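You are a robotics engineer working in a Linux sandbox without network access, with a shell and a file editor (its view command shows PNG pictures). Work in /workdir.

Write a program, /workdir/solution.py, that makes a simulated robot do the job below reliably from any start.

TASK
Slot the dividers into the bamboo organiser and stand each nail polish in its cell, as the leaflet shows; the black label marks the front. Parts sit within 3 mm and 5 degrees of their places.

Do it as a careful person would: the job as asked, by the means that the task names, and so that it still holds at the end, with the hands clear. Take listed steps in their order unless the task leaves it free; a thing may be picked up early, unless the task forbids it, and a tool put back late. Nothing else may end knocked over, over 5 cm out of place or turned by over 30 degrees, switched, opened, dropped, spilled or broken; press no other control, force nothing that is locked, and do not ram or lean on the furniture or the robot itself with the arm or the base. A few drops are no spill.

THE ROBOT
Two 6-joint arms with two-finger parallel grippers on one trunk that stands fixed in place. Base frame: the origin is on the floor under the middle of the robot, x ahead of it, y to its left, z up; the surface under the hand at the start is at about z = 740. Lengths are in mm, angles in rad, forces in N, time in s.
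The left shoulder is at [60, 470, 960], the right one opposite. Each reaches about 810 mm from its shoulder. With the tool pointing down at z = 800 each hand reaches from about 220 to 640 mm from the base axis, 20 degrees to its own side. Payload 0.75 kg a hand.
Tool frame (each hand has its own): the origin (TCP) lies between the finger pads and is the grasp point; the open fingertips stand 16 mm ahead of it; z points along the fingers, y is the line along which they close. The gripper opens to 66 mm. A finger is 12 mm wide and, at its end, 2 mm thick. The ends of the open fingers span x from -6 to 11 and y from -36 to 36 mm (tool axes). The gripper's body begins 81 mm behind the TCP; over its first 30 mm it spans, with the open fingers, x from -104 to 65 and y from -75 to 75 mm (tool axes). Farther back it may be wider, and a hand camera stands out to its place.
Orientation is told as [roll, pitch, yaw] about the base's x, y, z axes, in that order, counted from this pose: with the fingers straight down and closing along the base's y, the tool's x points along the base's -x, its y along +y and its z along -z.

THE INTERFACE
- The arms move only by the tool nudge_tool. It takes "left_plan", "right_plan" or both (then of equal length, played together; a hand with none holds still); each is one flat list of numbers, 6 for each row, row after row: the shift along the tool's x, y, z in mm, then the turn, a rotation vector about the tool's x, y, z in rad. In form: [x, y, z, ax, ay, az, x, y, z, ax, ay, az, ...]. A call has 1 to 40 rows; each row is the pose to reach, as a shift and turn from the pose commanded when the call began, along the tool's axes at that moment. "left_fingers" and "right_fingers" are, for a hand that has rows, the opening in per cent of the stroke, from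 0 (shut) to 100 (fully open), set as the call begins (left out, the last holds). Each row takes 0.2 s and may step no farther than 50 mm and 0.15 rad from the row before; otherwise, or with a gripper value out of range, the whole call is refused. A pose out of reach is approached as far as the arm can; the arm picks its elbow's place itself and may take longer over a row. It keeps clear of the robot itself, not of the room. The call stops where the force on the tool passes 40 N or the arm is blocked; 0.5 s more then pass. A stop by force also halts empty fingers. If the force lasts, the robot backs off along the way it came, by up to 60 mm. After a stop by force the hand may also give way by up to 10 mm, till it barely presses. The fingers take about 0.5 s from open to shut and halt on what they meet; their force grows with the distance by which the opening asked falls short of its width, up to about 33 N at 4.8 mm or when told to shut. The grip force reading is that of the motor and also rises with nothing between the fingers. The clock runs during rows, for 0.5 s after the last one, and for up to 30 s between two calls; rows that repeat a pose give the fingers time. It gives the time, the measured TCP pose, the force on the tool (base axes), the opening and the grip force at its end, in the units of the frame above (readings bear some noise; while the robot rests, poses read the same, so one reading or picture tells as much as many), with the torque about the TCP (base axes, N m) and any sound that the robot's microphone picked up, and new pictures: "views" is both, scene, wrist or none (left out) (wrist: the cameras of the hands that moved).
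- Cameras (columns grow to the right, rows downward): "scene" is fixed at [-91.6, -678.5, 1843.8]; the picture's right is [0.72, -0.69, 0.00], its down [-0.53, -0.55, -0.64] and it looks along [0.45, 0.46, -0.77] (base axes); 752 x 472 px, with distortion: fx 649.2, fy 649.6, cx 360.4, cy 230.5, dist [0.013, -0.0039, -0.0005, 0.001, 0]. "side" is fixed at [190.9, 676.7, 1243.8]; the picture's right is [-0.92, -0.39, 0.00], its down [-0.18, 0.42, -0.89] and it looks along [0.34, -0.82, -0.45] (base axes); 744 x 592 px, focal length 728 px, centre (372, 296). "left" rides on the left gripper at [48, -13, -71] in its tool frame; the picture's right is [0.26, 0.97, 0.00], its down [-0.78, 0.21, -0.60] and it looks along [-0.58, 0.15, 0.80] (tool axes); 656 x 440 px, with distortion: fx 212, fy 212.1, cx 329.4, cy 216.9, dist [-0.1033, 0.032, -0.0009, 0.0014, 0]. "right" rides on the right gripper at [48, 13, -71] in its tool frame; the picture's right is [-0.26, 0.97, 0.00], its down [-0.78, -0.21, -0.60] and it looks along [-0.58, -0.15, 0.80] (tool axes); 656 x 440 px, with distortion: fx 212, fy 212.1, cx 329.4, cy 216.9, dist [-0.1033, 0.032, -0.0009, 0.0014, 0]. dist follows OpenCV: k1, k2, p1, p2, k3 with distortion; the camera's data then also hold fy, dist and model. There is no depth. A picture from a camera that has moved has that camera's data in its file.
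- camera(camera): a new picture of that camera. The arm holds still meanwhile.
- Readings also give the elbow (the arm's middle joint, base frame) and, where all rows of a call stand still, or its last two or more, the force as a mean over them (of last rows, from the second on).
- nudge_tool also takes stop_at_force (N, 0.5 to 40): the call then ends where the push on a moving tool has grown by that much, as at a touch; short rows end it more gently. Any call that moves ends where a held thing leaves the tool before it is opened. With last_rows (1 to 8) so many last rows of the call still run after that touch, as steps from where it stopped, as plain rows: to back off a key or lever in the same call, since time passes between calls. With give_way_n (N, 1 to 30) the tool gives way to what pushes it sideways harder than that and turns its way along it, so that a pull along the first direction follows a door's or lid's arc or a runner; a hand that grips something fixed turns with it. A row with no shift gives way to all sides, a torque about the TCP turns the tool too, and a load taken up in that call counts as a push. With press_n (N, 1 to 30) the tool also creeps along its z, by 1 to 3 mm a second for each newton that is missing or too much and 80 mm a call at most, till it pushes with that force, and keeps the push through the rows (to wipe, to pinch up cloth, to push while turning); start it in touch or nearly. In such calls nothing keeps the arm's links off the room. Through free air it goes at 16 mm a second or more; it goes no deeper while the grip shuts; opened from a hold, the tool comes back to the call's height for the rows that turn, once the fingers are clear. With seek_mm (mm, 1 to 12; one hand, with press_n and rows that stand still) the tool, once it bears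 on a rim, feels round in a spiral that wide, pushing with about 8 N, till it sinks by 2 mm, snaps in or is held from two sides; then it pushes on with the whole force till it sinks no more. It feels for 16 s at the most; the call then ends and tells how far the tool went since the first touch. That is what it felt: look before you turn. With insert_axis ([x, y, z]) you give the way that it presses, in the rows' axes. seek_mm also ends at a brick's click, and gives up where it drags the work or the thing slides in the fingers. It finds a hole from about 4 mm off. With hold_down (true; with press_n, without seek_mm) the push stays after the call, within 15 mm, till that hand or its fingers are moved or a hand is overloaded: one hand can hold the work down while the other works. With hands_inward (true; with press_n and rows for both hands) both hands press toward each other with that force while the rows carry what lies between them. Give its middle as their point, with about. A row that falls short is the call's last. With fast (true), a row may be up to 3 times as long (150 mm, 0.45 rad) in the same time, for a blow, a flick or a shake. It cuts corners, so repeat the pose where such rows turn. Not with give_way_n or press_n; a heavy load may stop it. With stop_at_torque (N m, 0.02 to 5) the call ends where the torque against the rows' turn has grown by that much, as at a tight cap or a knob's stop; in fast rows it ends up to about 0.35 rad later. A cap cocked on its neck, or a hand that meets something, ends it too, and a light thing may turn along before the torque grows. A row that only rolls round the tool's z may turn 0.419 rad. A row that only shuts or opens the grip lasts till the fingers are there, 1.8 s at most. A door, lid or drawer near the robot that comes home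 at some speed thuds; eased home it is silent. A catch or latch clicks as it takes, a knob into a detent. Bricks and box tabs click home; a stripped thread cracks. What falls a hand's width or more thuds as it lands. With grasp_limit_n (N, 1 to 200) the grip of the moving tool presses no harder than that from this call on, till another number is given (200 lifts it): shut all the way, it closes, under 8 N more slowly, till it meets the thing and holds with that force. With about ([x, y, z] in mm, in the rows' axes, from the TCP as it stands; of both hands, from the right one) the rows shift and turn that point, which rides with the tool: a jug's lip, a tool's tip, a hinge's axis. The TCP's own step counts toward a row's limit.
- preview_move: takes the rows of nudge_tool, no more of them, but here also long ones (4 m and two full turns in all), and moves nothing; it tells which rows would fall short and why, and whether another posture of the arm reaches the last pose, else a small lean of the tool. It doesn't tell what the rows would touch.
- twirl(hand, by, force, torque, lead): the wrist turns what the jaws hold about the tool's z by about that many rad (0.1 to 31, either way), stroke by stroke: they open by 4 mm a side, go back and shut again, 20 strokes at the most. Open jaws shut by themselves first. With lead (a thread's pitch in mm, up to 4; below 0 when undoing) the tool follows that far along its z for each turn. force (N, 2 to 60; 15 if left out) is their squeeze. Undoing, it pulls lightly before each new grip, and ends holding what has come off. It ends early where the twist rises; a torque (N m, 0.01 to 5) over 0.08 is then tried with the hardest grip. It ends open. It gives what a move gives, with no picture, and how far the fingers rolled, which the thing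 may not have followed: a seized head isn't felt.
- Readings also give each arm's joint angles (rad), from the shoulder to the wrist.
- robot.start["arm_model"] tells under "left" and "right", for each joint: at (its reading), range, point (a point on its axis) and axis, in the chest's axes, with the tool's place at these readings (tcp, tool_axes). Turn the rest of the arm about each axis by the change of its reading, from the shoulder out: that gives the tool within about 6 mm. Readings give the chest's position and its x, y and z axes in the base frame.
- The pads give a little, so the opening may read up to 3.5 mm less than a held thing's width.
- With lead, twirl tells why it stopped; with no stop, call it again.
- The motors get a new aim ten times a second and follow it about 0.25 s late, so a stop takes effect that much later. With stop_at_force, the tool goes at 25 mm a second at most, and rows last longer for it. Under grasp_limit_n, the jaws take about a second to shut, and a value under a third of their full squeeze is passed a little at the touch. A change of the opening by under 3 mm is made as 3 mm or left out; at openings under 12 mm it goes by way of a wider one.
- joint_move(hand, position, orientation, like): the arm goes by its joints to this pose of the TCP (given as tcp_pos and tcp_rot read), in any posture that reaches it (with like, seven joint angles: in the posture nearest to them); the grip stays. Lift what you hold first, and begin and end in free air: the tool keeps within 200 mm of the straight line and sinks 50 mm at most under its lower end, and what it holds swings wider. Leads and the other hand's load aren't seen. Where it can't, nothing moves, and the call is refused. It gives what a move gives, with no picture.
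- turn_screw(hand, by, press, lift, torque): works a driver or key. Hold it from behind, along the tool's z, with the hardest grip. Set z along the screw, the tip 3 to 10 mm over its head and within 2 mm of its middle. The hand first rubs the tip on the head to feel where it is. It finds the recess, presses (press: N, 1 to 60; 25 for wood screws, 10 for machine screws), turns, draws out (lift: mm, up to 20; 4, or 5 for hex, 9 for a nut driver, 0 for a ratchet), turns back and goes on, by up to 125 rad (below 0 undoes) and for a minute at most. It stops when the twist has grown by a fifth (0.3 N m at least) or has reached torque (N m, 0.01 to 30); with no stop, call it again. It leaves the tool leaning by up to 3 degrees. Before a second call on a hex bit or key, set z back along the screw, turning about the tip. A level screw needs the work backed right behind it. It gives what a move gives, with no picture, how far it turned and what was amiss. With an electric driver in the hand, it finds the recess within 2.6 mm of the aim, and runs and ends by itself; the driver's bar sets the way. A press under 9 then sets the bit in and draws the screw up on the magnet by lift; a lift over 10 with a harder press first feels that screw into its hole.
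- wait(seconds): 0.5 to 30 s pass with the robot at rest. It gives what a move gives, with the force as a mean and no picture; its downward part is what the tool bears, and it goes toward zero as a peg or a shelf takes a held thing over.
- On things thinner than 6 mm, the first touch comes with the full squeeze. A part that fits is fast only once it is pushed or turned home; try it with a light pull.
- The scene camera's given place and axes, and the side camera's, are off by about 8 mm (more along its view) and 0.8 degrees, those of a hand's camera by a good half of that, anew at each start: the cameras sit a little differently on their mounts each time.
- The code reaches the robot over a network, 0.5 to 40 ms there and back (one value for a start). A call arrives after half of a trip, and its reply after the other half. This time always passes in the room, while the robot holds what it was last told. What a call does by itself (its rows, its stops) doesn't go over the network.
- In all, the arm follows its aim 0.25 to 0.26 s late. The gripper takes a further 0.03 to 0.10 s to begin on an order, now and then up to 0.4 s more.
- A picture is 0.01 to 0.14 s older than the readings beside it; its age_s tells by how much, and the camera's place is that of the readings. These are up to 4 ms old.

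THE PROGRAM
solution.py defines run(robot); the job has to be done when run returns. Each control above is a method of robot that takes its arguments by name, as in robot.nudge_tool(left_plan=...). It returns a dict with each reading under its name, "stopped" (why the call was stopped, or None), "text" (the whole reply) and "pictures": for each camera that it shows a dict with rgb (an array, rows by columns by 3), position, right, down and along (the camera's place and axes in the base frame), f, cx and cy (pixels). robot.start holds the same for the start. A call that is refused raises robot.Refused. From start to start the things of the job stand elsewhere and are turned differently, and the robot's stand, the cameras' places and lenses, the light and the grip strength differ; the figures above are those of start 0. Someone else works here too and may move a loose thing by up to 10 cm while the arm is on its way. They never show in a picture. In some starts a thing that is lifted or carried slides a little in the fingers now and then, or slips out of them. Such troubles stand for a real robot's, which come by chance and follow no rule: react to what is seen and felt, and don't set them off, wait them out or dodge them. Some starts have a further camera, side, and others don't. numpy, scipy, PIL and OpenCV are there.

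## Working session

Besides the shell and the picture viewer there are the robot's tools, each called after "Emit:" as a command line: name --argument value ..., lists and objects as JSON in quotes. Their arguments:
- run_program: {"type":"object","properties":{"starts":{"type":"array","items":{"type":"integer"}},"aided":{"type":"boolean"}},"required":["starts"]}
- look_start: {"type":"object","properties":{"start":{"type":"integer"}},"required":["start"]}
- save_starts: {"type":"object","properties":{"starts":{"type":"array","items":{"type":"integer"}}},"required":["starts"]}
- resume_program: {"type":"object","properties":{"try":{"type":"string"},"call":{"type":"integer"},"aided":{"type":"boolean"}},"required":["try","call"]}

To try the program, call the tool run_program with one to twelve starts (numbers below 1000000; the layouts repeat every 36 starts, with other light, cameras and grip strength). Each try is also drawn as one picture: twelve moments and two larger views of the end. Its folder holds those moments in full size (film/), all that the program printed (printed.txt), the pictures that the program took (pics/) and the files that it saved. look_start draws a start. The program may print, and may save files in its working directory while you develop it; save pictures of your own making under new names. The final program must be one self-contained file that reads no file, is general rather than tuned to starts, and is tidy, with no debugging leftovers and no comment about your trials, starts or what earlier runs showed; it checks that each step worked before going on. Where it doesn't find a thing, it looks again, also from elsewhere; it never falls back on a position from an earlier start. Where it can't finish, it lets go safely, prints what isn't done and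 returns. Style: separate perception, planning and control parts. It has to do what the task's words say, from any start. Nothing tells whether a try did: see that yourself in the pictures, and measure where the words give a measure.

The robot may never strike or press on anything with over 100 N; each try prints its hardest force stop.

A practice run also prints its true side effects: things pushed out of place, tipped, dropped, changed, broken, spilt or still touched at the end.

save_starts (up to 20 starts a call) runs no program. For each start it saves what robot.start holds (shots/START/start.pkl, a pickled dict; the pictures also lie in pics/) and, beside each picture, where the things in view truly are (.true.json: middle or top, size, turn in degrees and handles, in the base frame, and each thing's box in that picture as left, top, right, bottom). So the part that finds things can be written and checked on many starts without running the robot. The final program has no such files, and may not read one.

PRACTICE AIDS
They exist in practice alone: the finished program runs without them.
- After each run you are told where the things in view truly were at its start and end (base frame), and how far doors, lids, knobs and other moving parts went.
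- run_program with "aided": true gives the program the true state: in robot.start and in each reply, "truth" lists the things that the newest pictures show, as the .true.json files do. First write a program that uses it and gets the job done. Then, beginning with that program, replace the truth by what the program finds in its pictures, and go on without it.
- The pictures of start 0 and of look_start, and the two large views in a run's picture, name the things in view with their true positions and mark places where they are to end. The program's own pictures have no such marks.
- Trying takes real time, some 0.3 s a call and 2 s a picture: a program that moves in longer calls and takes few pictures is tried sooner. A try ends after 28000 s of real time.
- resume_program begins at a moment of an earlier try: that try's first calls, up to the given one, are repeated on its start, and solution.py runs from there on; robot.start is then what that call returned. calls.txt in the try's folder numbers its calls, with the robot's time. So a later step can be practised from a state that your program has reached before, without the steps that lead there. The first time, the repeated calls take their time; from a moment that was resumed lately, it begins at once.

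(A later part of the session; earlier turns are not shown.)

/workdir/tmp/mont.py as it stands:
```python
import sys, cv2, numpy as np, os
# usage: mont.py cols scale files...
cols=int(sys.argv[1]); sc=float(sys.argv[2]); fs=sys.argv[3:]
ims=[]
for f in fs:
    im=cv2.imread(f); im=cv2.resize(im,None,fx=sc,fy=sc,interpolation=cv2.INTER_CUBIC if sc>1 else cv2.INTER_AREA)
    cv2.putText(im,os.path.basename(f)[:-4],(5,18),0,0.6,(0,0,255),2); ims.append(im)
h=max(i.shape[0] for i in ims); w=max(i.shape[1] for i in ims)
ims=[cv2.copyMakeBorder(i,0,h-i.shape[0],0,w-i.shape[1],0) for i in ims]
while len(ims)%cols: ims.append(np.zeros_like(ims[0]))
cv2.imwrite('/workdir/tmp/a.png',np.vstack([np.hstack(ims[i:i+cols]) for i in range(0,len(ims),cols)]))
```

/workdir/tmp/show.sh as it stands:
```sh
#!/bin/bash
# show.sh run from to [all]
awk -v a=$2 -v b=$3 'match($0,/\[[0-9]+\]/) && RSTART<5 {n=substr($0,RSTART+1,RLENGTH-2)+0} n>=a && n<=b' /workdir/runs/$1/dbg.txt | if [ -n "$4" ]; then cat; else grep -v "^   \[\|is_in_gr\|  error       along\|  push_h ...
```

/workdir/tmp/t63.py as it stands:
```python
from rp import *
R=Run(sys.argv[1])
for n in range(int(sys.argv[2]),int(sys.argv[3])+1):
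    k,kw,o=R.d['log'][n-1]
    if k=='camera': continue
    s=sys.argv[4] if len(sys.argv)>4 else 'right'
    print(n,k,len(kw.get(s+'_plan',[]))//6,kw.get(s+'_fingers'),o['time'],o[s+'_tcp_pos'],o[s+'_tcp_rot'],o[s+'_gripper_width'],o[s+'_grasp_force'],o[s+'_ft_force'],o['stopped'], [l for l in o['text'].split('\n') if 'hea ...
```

Emit:
run_program --starts '[182,185,189,191,196,197]' --aided true

```text
start 182: the program ran to its end; ended at 1396 s after 707 calls; force stops 14, the hardest at 61 N; side effects: none; picture: runs/041_start182/film.png
truly, at the start (base frame, mm): long divider middle [605.0, 421.0, 765.0], turned -2.0 degrees; long divider middle [603.0, 355.0, 765.0], turned -2.0 degrees; long divider middle [601.0, 289.0, 765.0], turned -2.0 degrees; short divider middle [606.0, 454.0, 765.0], turned -2.0 degrees; short divider middle [604.0, 388.0, 765.0], turned -2.0 degrees; short divider middle [602.0, 322.0, 765.0], turned -2.0 degrees; short divider middle [600.0, 256.0, 765.0], turned -2.0 degrees; nail polish bottle middle [642.0, -237.0, 784.0], turned -90.0 degrees; nail polish bottle middle [578.0, -163.0, 784.0], turned -90.0 degrees; nail polish bottle middle [514.0, -237.0, 784.0], turned -90.0 degrees; nail polish bottle middle [706.0, -163.0, 784.0], turned -90.0 degrees; nail polish bottle middle [514.0, -163.0, 784.0], turned -90.0 degrees; nail polish bottle middle [578.0, -237.0, 784.0], turned -90.0 degrees; nail polish bottle middle [642.0, -163.0, 784.0], turned -90.0 degrees; bamboo organiser middle [590.0, 60.0, 763.0], turned -90.0 degrees
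truly, at the end (base frame, mm): long divider middle [260.0, -35.0, 766.0], turned -98.0 degrees; long divider middle [310.0, -41.0, 766.0], turned -98.0 degrees; long divider middle [361.0, -49.0, 766.0], turned -98.0 degrees; short divider middle [606.0, 453.0, 765.0], turned -2.0 degrees; short divider middle [604.0, 387.0, 765.0], turned -2.0 degrees; short divider middle [346.0, 53.0, 788.0], turned 172.0 degrees; short divider middle [321.0, 34.0, 766.0], turned 172.0 degrees; nail polish bottle middle [642.0, -237.0, 784.0], turned -90.0 degrees; nail polish bottle middle [578.0, -163.0, 784.0], turned -90.0 degrees; nail polish bottle middle [514.0, -237.0, 784.0], turned -90.0 degrees; nail polish bottle middle [706.0, -163.0, 784.0], turned -90.0 degrees; nail polish bottle middle [514.0, -163.0, 784.0], turned -90.0 degrees; nail polish bottle middle [578.0, -237.0, 784.0], turned -90.0 degrees; nail polish bottle middle [642.0, -163.0, 784.0], turned -90.0 degrees; divider tray middle [603.0, 354.0, 749.0], turned -92.0 degrees; white tray middle [610.0, -200.0, 745.0], turned -90.0 degrees
Stopped: stopped in row 4 (left hand): the force on the tool passed its limit at 51 N (the readings are from a
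The organiser is not back where it stood: stopped in row 4 (left hand): the force on the tool passed its limit
calls 707 looks 248 real 1469 cpu 227

start 185: the program ran to its end; ended at 759 s after 392 calls; force stops 0; side effects: none; picture: runs/041_start185/film.png
truly, at the start (base frame, mm): long divider middle [556.0, 290.0, 765.0], turned -4.0 degrees; long divider middle [551.0, 224.0, 765.0], turned -4.0 degrees; long divider middle [546.0, 159.0, 765.0], turned -4.0 degrees; short divider middle [559.0, 323.0, 765.0], turned -4.0 degrees; short divider middle [554.0, 257.0, 765.0], turned -4.0 degrees; short divider middle [549.0, 191.0, 765.0], turned -4.0 degrees; short divider middle [544.0, 126.0, 765.0], turned -4.0 degrees; nail polish bottle middle [592.0, -387.0, 784.0], turned -90.0 degrees; nail polish bottle middle [528.0, -313.0, 784.0], turned -90.0 degrees; nail polish bottle middle [464.0, -387.0, 784.0], turned -90.0 degrees; nail polish bottle middle [656.0, -313.0, 784.0], turned -90.0 degrees; nail polish bottle middle [464.0, -313.0, 784.0], turned -90.0 degrees; nail polish bottle middle [528.0, -387.0, 784.0], turned -90.0 degrees; nail polish bottle middle [592.0, -313.0, 784.0], turned -90.0 degrees; bamboo organiser middle [540.0, -90.0, 763.0], turned -90.0 degrees; white tray middle [560.0, -350.0, 745.0], turned -90.0 degrees
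truly, at the end (base frame, mm): long divider middle [278.0, -12.0, 766.0], turned -105.0 degrees; long divider middle [326.0, -26.0, 766.0], turned -105.0 degrees; long divider middle [376.0, -38.0, 766.0], turned -105.0 degrees; short divider middle [558.0, 323.0, 765.0], turned -5.0 degrees; short divider middle [553.0, 258.0, 765.0], turned -4.0 degrees; short divider middle [548.0, 192.0, 765.0], turned -5.0 degrees; short divider middle [537.0, 99.0, 751.0], turned -5.0 degrees; nail polish bottle middle [592.0, -387.0, 784.0], turned -90.0 degrees; nail polish bottle middle [528.0, -313.0, 784.0], turned -90.0 degrees; nail polish bottle middle [464.0, -387.0, 784.0], turned -90.0 degrees; nail polish bottle middle [656.0, -313.0, 784.0], turned -90.0 degrees; nail polish bottle middle [464.0, -313.0, 784.0], turned -90.0 degrees; nail polish bottle middle [528.0, -387.0, 784.0], turned -90.0 degrees; nail polish bottle middle [592.0, -313.0, 784.0], turned -90.0 degrees; white tray middle [560.0, -350.0, 745.0], turned -90.0 degrees; divider tray middle [550.0, 225.0, 749.0], turned -95.0 degrees
Stopped: short divider 1 is out of reach. Not in place: short divider 1, short divider 3, short divider 5, sho
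calls 392 looks 156 real 859 cpu 130

start 189: the program ran to its end; ended at 142 s after 80 calls; force stops 0; side effects: org long2 is still touched; picture: runs/041_start189/film.png
truly, at the start (base frame, mm): long divider middle [553.0, 249.0, 765.0], turned -1.0 degrees; long divider middle [552.0, 183.0, 765.0], turned -1.0 degrees; long divider middle [550.0, 117.0, 765.0], turned -1.0 degrees; short divider middle [554.0, 282.0, 765.0], turned -1.0 degrees; short divider middle [552.0, 216.0, 765.0], turned -1.0 degrees; short divider middle [551.0, 150.0, 765.0], turned -1.0 degrees; short divider middle [549.0, 84.0, 765.0], turned -1.0 degrees; nail polish bottle middle [592.0, -437.0, 784.0], turned -90.0 degrees; nail polish bottle middle [528.0, -363.0, 784.0], turned -90.0 degrees; nail polish bottle middle [464.0, -437.0, 784.0], turned -90.0 degrees; nail polish bottle middle [656.0, -363.0, 784.0], turned -90.0 degrees; nail polish bottle middle [464.0, -363.0, 784.0], turned -90.0 degrees; nail polish bottle middle [528.0, -437.0, 784.0], turned -90.0 degrees; nail polish bottle middle [592.0, -363.0, 784.0], turned -90.0 degrees; divider tray middle [552.0, 183.0, 749.0], turned -91.0 degrees; bamboo organiser middle [540.0, -140.0, 763.0], turned -90.0 degrees
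truly, at the end (base frame, mm): long divider middle [553.0, 249.0, 765.0], turned -1.0 degrees; long divider middle [552.0, 183.0, 765.0], turned -1.0 degrees; long divider middle [551.0, 131.0, 863.0], turned -1.0 degrees; short divider middle [554.0, 282.0, 765.0], turned -1.0 degrees; short divider middle [552.0, 216.0, 765.0], turned -1.0 degrees; short divider middle [551.0, 151.0, 765.0], turned -1.0 degrees; short divider middle [549.0, 84.0, 765.0], turned -1.0 degrees; nail polish bottle middle [592.0, -437.0, 784.0], turned -90.0 degrees; nail polish bottle middle [528.0, -363.0, 784.0], turned -90.0 degrees; nail polish bottle middle [464.0, -437.0, 784.0], turned -90.0 degrees; nail polish bottle middle [656.0, -363.0, 784.0], turned -90.0 degrees; nail polish bottle middle [464.0, -363.0, 784.0], turned -90.0 degrees; nail polish bottle middle [528.0, -437.0, 784.0], turned -90.0 degrees; nail polish bottle middle [592.0, -363.0, 784.0], turned -90.0 degrees; divider tray middle [552.0, 183.0, 749.0], turned -91.0 degrees; bamboo organiser middle [347.0, -73.0, 763.0], turned -59.0 degrees
Stopped: there is no place to set long divider 2 down. Not in place: long divider 2, long divider 4, long divi
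The hands could not be taken clear: there is no place to set long divider 2 down
calls 80 looks 32 real 193 cpu 39

start 191: the program ran to its end; ended at 1032 s after 491 calls; force stops 3, the hardest at 58 N; side effects: none; picture: runs/041_start191/film.png
truly, at the start (base frame, mm): long divider middle [555.0, 390.0, 765.0], turned -2.0 degrees; long divider middle [553.0, 324.0, 765.0], turned -2.0 degrees; long divider middle [551.0, 258.0, 765.0], turned -2.0 degrees; short divider middle [556.0, 423.0, 765.0], turned -2.0 degrees; short divider middle [554.0, 357.0, 765.0], turned -2.0 degrees; short divider middle [552.0, 291.0, 765.0], turned -2.0 degrees; short divider middle [549.0, 225.0, 765.0], turned -2.0 degrees; nail polish bottle middle [592.0, -287.0, 784.0], turned -90.0 degrees; nail polish bottle middle [528.0, -213.0, 784.0], turned -90.0 degrees; nail polish bottle middle [464.0, -287.0, 784.0], turned -90.0 degrees; nail polish bottle middle [656.0, -213.0, 784.0], turned -90.0 degrees; nail polish bottle middle [464.0, -213.0, 784.0], turned -90.0 degrees; nail polish bottle middle [528.0, -287.0, 784.0], turned -90.0 degrees; nail polish bottle middle [592.0, -213.0, 784.0], turned -90.0 degrees; bamboo organiser middle [540.0, 10.0, 763.0], turned -90.0 degrees; divider tray middle [553.0, 324.0, 749.0], turned -92.0 degrees
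truly, at the end (base frame, mm): long divider middle [487.0, 3.0, 766.0], turned -89.0 degrees; long divider middle [537.0, 4.0, 766.0], turned -89.0 degrees; long divider middle [588.0, 5.0, 766.0], turned -89.0 degrees; short divider middle [557.0, 423.0, 765.0], turned -2.0 degrees; short divider middle [548.0, 358.0, 765.0], turned -2.0 degrees; short divider middle [553.0, 291.0, 765.0], turned -2.0 degrees; short divider middle [548.0, 76.0, 788.0], turned -5.0 degrees; nail polish bottle middle [592.0, -287.0, 784.0], turned -90.0 degrees; nail polish bottle middle [528.0, -213.0, 784.0], turned -90.0 degrees; nail polish bottle middle [464.0, -287.0, 784.0], turned -90.0 degrees; nail polish bottle middle [656.0, -213.0, 784.0], turned -90.0 degrees; nail polish bottle middle [464.0, -213.0, 784.0], turned -90.0 degrees; nail polish bottle middle [528.0, -287.0, 784.0], turned -90.0 degrees; nail polish bottle middle [592.0, -213.0, 784.0], turned -90.0 degrees; divider tray middle [553.0, 325.0, 749.0], turned -92.0 degrees; white tray middle [560.0, -250.0, 745.0], turned -90.0 degrees
Stopped: stopped in row 6 (left hand): the force on the tool passed its limit at 40 N (the readings are from a
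calls 491 looks 174 real 1095 cpu 175

start 196: the program ran to its end; ended at 1355 s after 504 calls; force stops 0; side effects: none; picture: runs/041_start196/film.png
truly, at the start (base frame, mm): long divider middle [605.0, 328.0, 765.0], turned 2.0 degrees; long divider middle [608.0, 263.0, 765.0], turned 2.0 degrees; long divider middle [611.0, 197.0, 765.0], turned 2.0 degrees; short divider middle [604.0, 361.0, 765.0], turned 2.0 degrees; short divider middle [607.0, 296.0, 765.0], turned 2.0 degrees; short divider middle [609.0, 230.0, 765.0], turned 2.0 degrees; short divider middle [612.0, 164.0, 765.0], turned 2.0 degrees; nail polish bottle middle [642.0, -337.0, 784.0], turned -90.0 degrees; nail polish bottle middle [578.0, -263.0, 784.0], turned -90.0 degrees; nail polish bottle middle [514.0, -337.0, 784.0], turned -90.0 degrees; nail polish bottle middle [706.0, -263.0, 784.0], turned -90.0 degrees; nail polish bottle middle [514.0, -263.0, 784.0], turned -90.0 degrees; nail polish bottle middle [578.0, -337.0, 784.0], turned -90.0 degrees; nail polish bottle middle [642.0, -263.0, 784.0], turned -90.0 degrees
truly, at the end (base frame, mm): long divider middle [603.0, 314.0, 767.0], turned 2.0 degrees; long divider middle [307.0, -7.0, 766.0], turned -94.0 degrees; long divider middle [358.0, -10.0, 766.0], turned -94.0 degrees; short divider middle [604.0, 361.0, 765.0], turned 2.0 degrees; short divider middle [607.0, 294.0, 765.0], turned 2.0 degrees; short divider middle [609.0, 230.0, 765.0], turned 2.0 degrees; short divider middle [612.0, 164.0, 765.0], turned 2.0 degrees; nail polish bottle middle [642.0, -337.0, 784.0], turned -90.0 degrees; nail polish bottle middle [578.0, -263.0, 784.0], turned -90.0 degrees; nail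 polish bottle middle [514.0, -337.0, 784.0], turned -90.0 degrees; nail polish bottle middle [706.0, -263.0, 784.0], turned -90.0 degrees; nail polish bottle middle [514.0, -263.0, 784.0], turned -90.0 degrees; nail polish bottle middle [578.0, -337.0, 784.0], turned -90.0 degrees; nail polish bottle middle [642.0, -263.0, 784.0], turned -90.0 degrees; white tray middle [610.0, -300.0, 745.0], turned -90.0 degrees; divider tray middle [608.0, 263.0, 749.0], turned -88.0 degrees
Stopped: long divider 6 does not stay where it is seen. Not in place: long divider 6, short divider 1, short d
calls 504 looks 251 real 1309 cpu 280

start 197: the program ran to its end; ended at 1041 s after 519 calls; force stops 0; side effects: none; picture: runs/041_start197/film.png
truly, at the start (base frame, mm): long divider middle [555.0, 271.0, 765.0], turned -1.0 degrees; long divider middle [554.0, 205.0, 765.0], turned -1.0 degrees; long divider middle [553.0, 139.0, 765.0], turned -1.0 degrees; short divider middle [556.0, 304.0, 765.0], turned -1.0 degrees; short divider middle [555.0, 238.0, 765.0], turned -1.0 degrees; short divider middle [554.0, 172.0, 765.0], turned -1.0 degrees; short divider middle [553.0, 106.0, 765.0], turned -1.0 degrees; nail polish bottle middle [592.0, -387.0, 784.0], turned -90.0 degrees; nail polish bottle middle [528.0, -313.0, 784.0], turned -90.0 degrees; nail polish bottle middle [464.0, -387.0, 784.0], turned -90.0 degrees; nail polish bottle middle [656.0, -313.0, 784.0], turned -90.0 degrees; nail polish bottle middle [464.0, -313.0, 784.0], turned -90.0 degrees; nail polish bottle middle [528.0, -387.0, 784.0], turned -90.0 degrees; nail polish bottle middle [592.0, -313.0, 784.0], turned -90.0 degrees; divider tray middle [554.0, 205.0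, 749.0], turned -91.0 degrees; bamboo organiser middle [540.0, -90.0, 763.0], turned -90.0 degrees
truly, at the end (base frame, mm): long divider middle [486.0, -92.0, 766.0], turned -90.0 degrees; long divider middle [537.0, -92.0, 766.0], turned -90.0 degrees; long divider middle [588.0, -92.0, 766.0], turned -90.0 degrees; short divider middle [538.0, -169.0, 766.0], turned -180.0 degrees; short divider middle [537.0, -117.0, 766.0], turned 0.0 degrees; short divider middle [537.0, -66.0, 766.0], turned 0.0 degrees; short divider middle [536.0, -16.0, 766.0], turned 0.0 degrees; nail polish bottle middle [592.0, -387.0, 784.0], turned -90.0 degrees; nail polish bottle middle [528.0, -313.0, 784.0], turned -90.0 degrees; nail polish bottle middle [464.0, -387.0, 784.0], turned -90.0 degrees; nail polish bottle middle [656.0, -313.0, 784.0], turned -90.0 degrees; nail polish bottle middle [464.0, -313.0, 784.0], turned -90.0 degrees; nail polish bottle middle [528.0, -387.0, 784.0], turned -90.0 degrees; nail polish bottle middle [592.0, -313.0, 784.0], turned -90.0 degrees; white tray middle [560.0, -350.0, 745.0], turned -90.0 degrees; divider tray middle [554.0, 204.0, 749.0], turned -91.0 degrees
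calls 519 looks 174 real 1124 cpu 121
```

```bash
cd /workdir && python tmp/ev.py 041
```

```text
== 041_start182
[38] d2: 59°F-119c29 <85 anew> 0°F3c HOME
[122] d4: 0°F3c8 HOME
[172] d6: 0°F3c9 HOME
[218] d1: 102°E-73c <250 anew> 90°F-51c <259 N> 91°F28c21 <281 N> 92°F28c21 <303 N> <325 FORCE> <337 FORCE> <349 FORCE> 91°F28c20 <369 moved> 88°E29c8 <408 anew> 90°F51c <416 N> 95°F-26c HOME
[470] d3: 89°E-22c6 <502 anew> 90°F-51c <511 N> 95°F28c <533 N> 91°F-76c10 <553 FORCE> 91°F-76c10 <575 N> <598 FORCE> <611 FORCE> <622 FORCE> <634 FORCE> <646 FORCE> <658 FORCE> STOPPED <670 FORCE> <682 FORCE> <694 FORCE> <706 FORCE>
== 041_start185
[34] d2: 0°F5c9 HOME
[81] d4: 60°E-118c <112 anew> 90°F27c HOME
[152] d6: 90°E-125c16 <183 anew> 90°E4c <185 moved> 88°E-3c <212 anew> 90°F-27c HOME
[255] d1: 115°- <271 reach> 108°- <283 reach> 108°- <295 reach> 108°- <307 reach> 116°- <319 reach> 108°- <331 reach> 115°- <343 reach> 108°- <355 reach> 116°- <367 reach> 115°- <379 reach> 108°- <391 reach> STOPPED
== 041_start189
[53] d2: 59°E-125c55 <79 noplace> <80 noplace> <80 noplace> <80 noplace> <80 noplace> <80 noplace> <80 noplace> <80 noplace> <80 noplace> <80 noplace> <80 noplace> STOPPED <80 noplace> <80 noplace> <80 noplace>
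== 041_start191
[33] d2: 60°F-119c79 <66 anew> 0°F3c HOME
[103] d4: 19°F-119c18 <135 anew> 0°F3c HOME
[172] d6: 59°F118c22 59°F120c27 <214 anew> 0°F3c HOME
[251] d1: 90°E106c462 <284 anew> 90°E29c <286 moved> 90°E29c <329 anew> 90°F-51c <338 N> 95°F-26c <360 N> 92°F-26c109 <382 N> 92°F79c19 <404 N> 93°F79c18 <426 N> <448 FORCE> <460 FORCE> <472 FORCE> STOPPED
== 041_start196
[34] d2: 0°F5c1 HOME
[101] d4: 0°F3c6 HOME
[147] d6: 59°F-118c3 59°F-118c3 59°F-118c3 59°F-118c3 <183 long divider 6 does not stay where it is> 59°F-118c3 59°F-118c3 59°F-118c3 59°F-118c3 <215 long divider 6 does not stay where it is> 59°F-118c3 59°F-118c3 59°F-118c3 59°F-118c3 <247 long divider 6 does not stay where it is> 59°F-118c3 59°F-118c3 59°F-118c3 59°F-118c3 <279 long divider 6 does not stay where it is> 59°F-118c3 59°F-118c3 59°F-118c3 59°F-118c3 <311 long divider 6 does not stay where it is> 59°F-118c3 59°F-118c3 59°F-118c3 59°F-118c3 <343 long divider 6 does not stay where it is> 59°F-118c3 59°F-118c3 59°F-118c3 59°F-118c3 <375 long divider 6 does not stay where it is> 59°F-118c3 59°F-118c3 59°F-118c3 59°F-118c3 <407 long divider 6 does not stay where it is> 59°F-118c3 59°F-118c3 59°F-118c3 59°F-118c3 <439 long divider 6 does not stay where it is> 59°F-118c3 59°F-118c3 59°F-118c3 59°F-118c3 <471 long divider 6 does not stay where it is> 59°F-118c3 59°F-118c3 59°F-118c3 59°F-118c3 <503 long divider 6 does not stay where it is> STOPPED
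== 041_start197
[33] d2: 60°E-121c14 <65 anew> 90°F2c <81 anew> 0°F7c HOME
[117] d4: 0°F3c7 HOME
[164] d6: 60°F-118c4 <196 anew> 0°F3c <199 moved> 0°F-3c HOME
[248] d1: 0°F-22c HOME
[295] d3: 0°F-22c1 HOME
[348] d5: 92°E29c23 <380 anew> 90°F-24c HOME
[420] d7: 87°E-22c <452 anew> 90°F24c <469 anew> 0°F-18c HOME
```

```bash
cd /workdir && tmp/show.sh 041_start196 160 175 all | cut -c1-200; python tmp/t63.py 041_start196 164 170 left; tmp/show.sh 041_start189 68 79 all| cut -c1-200; tmp/show.sh 041_start185 266 271 all| cut -c1-200
```

```text
   [161] left : orgr 0.00/0 s-1.0 rack 0.72/444 s-1.0 rack 0.74/408 s-1.0 rack 0.70/389 s-1.0 rack 0.55/317 s-1.0 rack 0.49/518 s-1.0 div6 0.99/109 s-1.0 div6 1.00/1 | di
   [163] left : orgr 0.00/0 s-1.0 rack 0.74/407 s-1.0 rack 0.67/444 s-1.0 rack 0.69/443 s-1.0 rack 0.45/380 s-1.0 rack 0.47/482 s-1.0 div6 1.00/118 s-1.0 
      is_in_grooves along -246.5 side [447.6 192.4] up [-28.1 -27.8] F [4.0, -1.9, -5.3]
[163] t=328 take divider 6
      grip divider 6 [608. 296. 778.] z-axis [ 0.04 -0.86  0.51] x-axis [ 1.    0.04 -0.  ] open 35 width 5 crowd 3 held [-118.    4.  -15.] tilt 10
   [165] left : rack 0.49/303 s-1.0 rack 0.45/275 s-1.0 rack 0.34/383 s-1.0 rack 0.41/300 s-1.0 rack 0.31/450 s-1.0 rack 0.35/386 s-1.0 rack 0.52/271 s-1.0 
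[165] t=337 search ['rack']
   [167] left : rack 0.77/433 s-1.0 rack 0.57/502 s-1.0 rack 0.68/398 s-1.0 rack 0.52/421 s-1.0 rack 0.30/458 s-1.0 rack 0.46/374 s-1.0 rack 0.84/399 s-1.0 rack 0.77 
   [168] right: rack 0.89/290 s-1.0 
      grip divider 6 [608. 296. 778.] z-axis [ 0.04 -0.86  0.5 ] x-axis [ 1.    0.04 -0.  ] open 35 width 5 crowd 3 held [-118.    4.  -15.] tilt 10
   [170] left : rack 0.47/304 s-1.0 rack 0.47/272 s-1.0 rack 0.33/388 s-1.0 rack 0.44/302 s-1.0 rack 0.34/456 s-1.0 rack 0.31/305 s-1.0 rack 0.50/272 s-1.0 
[170] t=355 search ['rack']
   [172] left : rack 0.77/433 s-1.0 rack 0.57/502 s-1.0 rack 0.76/433 s-1.0 rack 0.51/421 s-1.0 rack 0.29/455 s-1.0 rack 0.39/499 s-1.0 rack 0.83/400 s-1.0 rack 0.76 
   [173] right: rack 0.91/277 s-1.0 
      grip divider 6 [607. 296. 778.] z-axis [ 0.04 -0.86  0.5 ] x-axis [ 1.    0.05 -0.  ] open 35 width 5 crowd 3 held [-118.    4.  -15.] tilt 10
   [175] left : rack 0.48/302 s-1.0 rack 0.53/270 s-1.0 rack 0.43/295 s-1.0 rack 0.33/381 s-1.0 rack 0.33/454 s-1.0 rack 0.30/296 s-1.0 
[175] t=373 search ['rack']
164 nudge_tool 37 52.5550963628749 337.4 [489.3, 259.5, 822.0] [0.805, -0.176, -0.033] 34.8 0.0 [-1.3, 0.6, 4.0] None []
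166 nudge_tool 33 100.0 345.8 [498.8, 231.7, 1028.5] [0.005, -0.192, 0.068] 65.9 0.1 [0.6, -1.1, -5.5] None []
169 nudge_tool 33 52.61154565743907 355.0 [489.7, 259.8, 822.4] [0.805, -0.175, -0.032] 34.8 0.0 [1.1, -2.1, 3.6] None []
   [68] left : orgr 1.00/93 s-1.0 rack 0.87/943 s-1.0 div2 1.00/116 s-1.0 div2 1.00/117 s-1.0 div2 0.71/107 s-1.0 | div2 true-est [ 1.6 -2.2 -0.2] tilt 60
   [70] left : orgr 0.94/235 s-1.0 rack 0.84/955 s-1.0 div2 0.98/112 s-1.0 div2 0.99/114 s-1.0 div2 0.76/102 s-1.0 
      is_in_grooves along 2.3 side [109.5 327.7] up [-28.5 -29. ] F [2.5, -1.6, -5.0]
[70] t=119 take divider 2
      grip divider 2 [550. 145. 777.] z-axis [0.03 0.87 0.5 ] x-axis [ 1.   -0.03 -0.  ] open 56 width 40 crowd 55 held [-125.   -9.  -20.] tilt -64
   [73] left : rack 0.89/514 s-1.0 div2 0.99/106 s-1.0 div2 0.99/106 s-1.0 div2 0.81/99 s-1.0 | div2 true-est [ 1.7 -2.4 -0.5] tilt 60
   [75] left : rack 0.78/484 s-1.0 rack 0.72/531 s-1.0 rack 0.71/503 s-1.0 rack 0.42/618 s-1.0 rack 0.46/370 s-1.0 div2 0.95/135 s-1.0 div2 0.93/135 s-1.0 div2 0.75 | div
[79] t=140 hover divider 2
[79] t=140 set_down left
      rest None
[79] TROUBLE there is no place to set long divider 2 down
   [267] left : orgr 0.93/501 s-1.0 rack 0.90/539 s-1.0 div1 0.37/180 s-1.0 div1 0.19/79 s-1.0 div1 0.99/115 s-1.0 
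   [269] left : orgr 0.92/684 s-1.0 rack 0.82/511 s-1.0 div1 0.97/113 s-1.0 div1 0.97/115 s-1.0 div1 0.79/114 s-1.0 | div1 true-est [-0.6  0.3  0.5] tilt 115
   [271] left : orgr 0.96/783 s-1.0 rack 0.80/541 s-1.0 rack 0.83/538 s-1.0 rack 0.74/549 s-1.0 rack 0.61/473 s-1.0 rack 0.56/617 s-1.0 div1 0.89/120 s-1.0 div1 0.93 | di
      is_in_grooves along 169.9 side [ 97.  133.2] up [-26.9 -27. ] F [1.1, -1.7, -6.2]
[271] t=542 take divider 1
      grip divider 1 [538.  83. 740.] z-axis [-0.07 -0.9  -0.43] x-axis [ 1.   -0.07 -0.  ] None
[271] TROUBLE short divider 1 is out of reach
[271] t=542 seek divider 1
```

```bash
cd /workdir && tmp/show.sh 041_start182 240 330 | cut -c1-200; python tmp/t63.py 041_start182 254 260 left;  python tmp/mont.py 3 0.62 runs/041_start182/d{252,254,264}.jpg runs/041_start191/d{331,333,343}.jpg runs/041_start185/d{267,269,271}.jpg
```

```text
[242] t=490 hover divider 1
[242] t=490 set_down left
      rest [322. 142. 790.] z-axis [ 0.06  1.   -0.  ] x-axis [-1.    0.06 -0.  ]
[250] TROUBLE short divider 1 cannot be brought to its place as it is held
[250] t=513 take divider 1
      grip divider 1 [322. 142. 790.] z-axis [ 0.06  1.   -0.  ] x-axis [-1.    0.06 -0.  ] open 38 width 5 crowd 0 held [-51.   6. -13.] tilt 0
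[259] TROUBLE short divider 1 is not in the fingers
[261] t=538 seek divider 1
      suspect 1 [324. 120. 790.] z-axis [ 0.18  0.98 -0.03] x-axis [-0.98  0.18 -0.  ]
[273] t=565 take divider 1
      grip divider 1 [324. 120. 789.] z-axis [ 0.18  0.98 -0.03] x-axis [-0.98  0.18 -0.  ] open 38 width 5 crowd 21 held [ 28.   5. -13.] tilt -15
[281] TROUBLE short divider 1 is not in the fingers
[283] t=586 seek divider 1
      suspect 1 [320. 108. 790.] z-axis [ 0.15  0.99 -0.02] x-axis [-0.99  0.15 -0.  ]
[295] t=614 take divider 1
      grip divider 1 [320. 108. 789.] z-axis [ 0.15  0.99 -0.04] x-axis [-0.99  0.15 -0.01] open 38 width 5 crowd 21 held [ 28.   5. -13.] tilt -15
[303] TROUBLE short divider 1 is not in the fingers
[305] t=635 seek divider 1
      suspect 1 [316.  97. 789.] z-axis [ 0.13  0.99 -0.02] x-axis [-0.99  0.13 -0.  ]
[317] t=663 slide
[325] TROUBLE stopped in row 6 (left hand): the force on the tool passed its limit at 40 N (the readings are from after the stop); the commanded pose is now the measured 
[329] t=683 slide
254 nudge_tool 9 None 526.9 [374.8, 151.3, 809.9] [-0.847, -0.056, -0.106] 37.9 0.0 [-8.4, 5.0, 5.3] None []
256 nudge_tool 5 None 528.8 [374.2, 138.4, 798.8] [-0.861, -0.057, -0.096] 37.9 0.0 [-8.5, 6.7, 6.0] None []
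257 nudge_tool 4 None 530.2 [373.8, 128.7, 794.0] [-0.864, -0.058, -0.096] 37.9 0.1 [-8.2, 6.9, 5.7] None []
258 nudge_tool 10 None 532.7 [376.5, 127.0, 825.6] [-0.866, -0.071, -0.096] 37.9 0.3 [9.1, -7.2, -8.6] None []
259 nudge_tool 4 0.0 534.1 [376.5, 127.1, 825.8] [-0.866, -0.071, -0.098] 0.0 25.8 [2.6, -2.6, -5.3] None []
260 nudge_tool 4 21.21212121212121 535.6 [376.6, 127.1, 826.1] [-0.866, -0.071, -0.098] 13.9 0.0 [2.5, -2.7, -6.7] None [][ WARN:0@0.006] global loadsave.cpp:275 findDecoder imread_('runs/041_start182/d252.jpg'): can't open/read file: check file path/integrity
Traceback (most recent call last):
  File "/workdir/tmp/mont.py", line 6, in <module>
    im=cv2.imread(f); im=cv2.resize(im,None,fx=sc,fy=sc,interpolation=cv2.INTER_CUBIC if sc>1 else cv2.INTER_AREA)
                         ~~~~~~~~~~^^^^^^^^^^^^^^^^^^^^^^^^^^^^^^^^^^^^^^^^^^^^^^^^^^^^^^^^^^^^^^^^^^^^^^^^^^^^^^^
cv2.error: OpenCV(4.12.0) /io/opencv/modules/imgproc/src/resize.cpp:4208: error: (-215:Assertion failed) !ssize.empty() in function 'resize'
```

```bash
cd /workdir && ls runs/041_start182/d2[4-6]*.jpg | xargs -n1 basename | tr '\n' ' '; tmp/show.sh 041_start182 244 256 all | cut -c1-220 | grep "\["; grep -B1 -A3 "^      rest" runs/041_start1{85,97}/dbg.txt | grep "rest\|grip" | cut -c18-170; python tmp/mont.py 3 0.6 runs/041_start182/d{255,263}.jpg runs/041_start185/d271.jpg runs/041_start196/d{163,165}.jpg runs/041_start189/d075.jpg
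```

```text
d245.jpg d246.jpg d253.jpg d255.jpg d263.jpg d265.jpg d267.jpg d269.jpg    [245] right: orgr 0.85/398 s-1.0 
   [246] left : orgr 0.79/673 s-1.0 orgr 0.44/320 s-1.0 orgr 0.41/986 s-1.0 orgr 0.50/684 s-1.0 orgr 0.45/751 s-1.0 
   [245] right: rack 0.82/273 s-1.0 
   [246] left : rack 0.00/0 s-1.0 
   [245] right: div1 0.63/90 s-1.0 div1 0.94/90 s-1.0 div1 0.89/90 s-1.0 | div1 true-est [-0.5 -1.3  0.4] tilt 95
   [246] left : div1 0.94/202 s-1.0 div1 0.93/202 s-1.0 div1 0.69/205 s-1.0 | div1 true-est [-0.8 -0.  -0.1] tilt 95
[250] TROUBLE short divider 1 cannot be brought to its place as it is held
      is_in_grooves along -0.1 side [33.2 33.3] up [2.2 2.2] F [-0.9, 3.1, -7.4]
[250] t=513 take divider 1
      grip divider 1 [322. 142. 790.] z-axis [ 0.06  1.   -0.  ] x-axis [-1.    0.06 -0.  ] open 38 width 5 crowd 0 held [-51.   6. -13.] tilt 0
   [253] left : orgr 0.94/471 s-1.0 div1 0.91/173 s-1.0 div1 0.92/172 s-1.0 div1 0.76/177 s-1.0 | div1 true-est [-0.2 -3.  -2.2] tilt 90
   [255] left : orgr 0.92/471 s-1.0 div1 0.85/185 s-1.0 div1 0.85/185 s-1.0 div1 0.67/187 s-1.0 | div1 true-est [-0.3 -2.8 -1.5] tilt 90
/dbg.txt:      rest [368. 119. 787.] z-axis [0.24 0.97 0.  ] x-axis [ 0.97 -0.24 -0.  ]
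/dbg.txt:      rest [335. 302. 794.] z-axis [ 0.98 -0.2   0.  ] x-axis [-0.18 -0.9  -0.4 ]
/dbg.txt:      rest [368. 119. 786.] z-axis [ 0.25  0.97 -0.  ] x-axis [-0.97  0.25  0.01]
/dbg.txt:      rest [383.  91. 788.] z-axis [ 0.34  0.94 -0.  ] x-axis [ 0.94 -0.34 -0.  ]
/dbg.txt:      rest [315. 300. 780.] z-axis [ 0. -0.  1.] x-axis [-0.21 -0.98  0.  ]
/dbg.txt:      rest [315. 300. 780.] z-axis [ 0. -0.  1.] x-axis [-0.21 -0.98  0.  ]
/dbg.txt:      rest [384.  91. 787.] z-axis [ 0.34  0.94 -0.  ] x-axis [ 0.94 -0.34 -0.  ]
/dbg.txt:      rest [384.  91. 787.] z-axis [ 0.34  0.94 -0.  ] x-axis [-0.94  0.34  0.  ]
/dbg.txt:      rest [315. 300. 780.] z-axis [ 0. -0.  1.] x-axis [-0.21 -0.98  0.  ]
```

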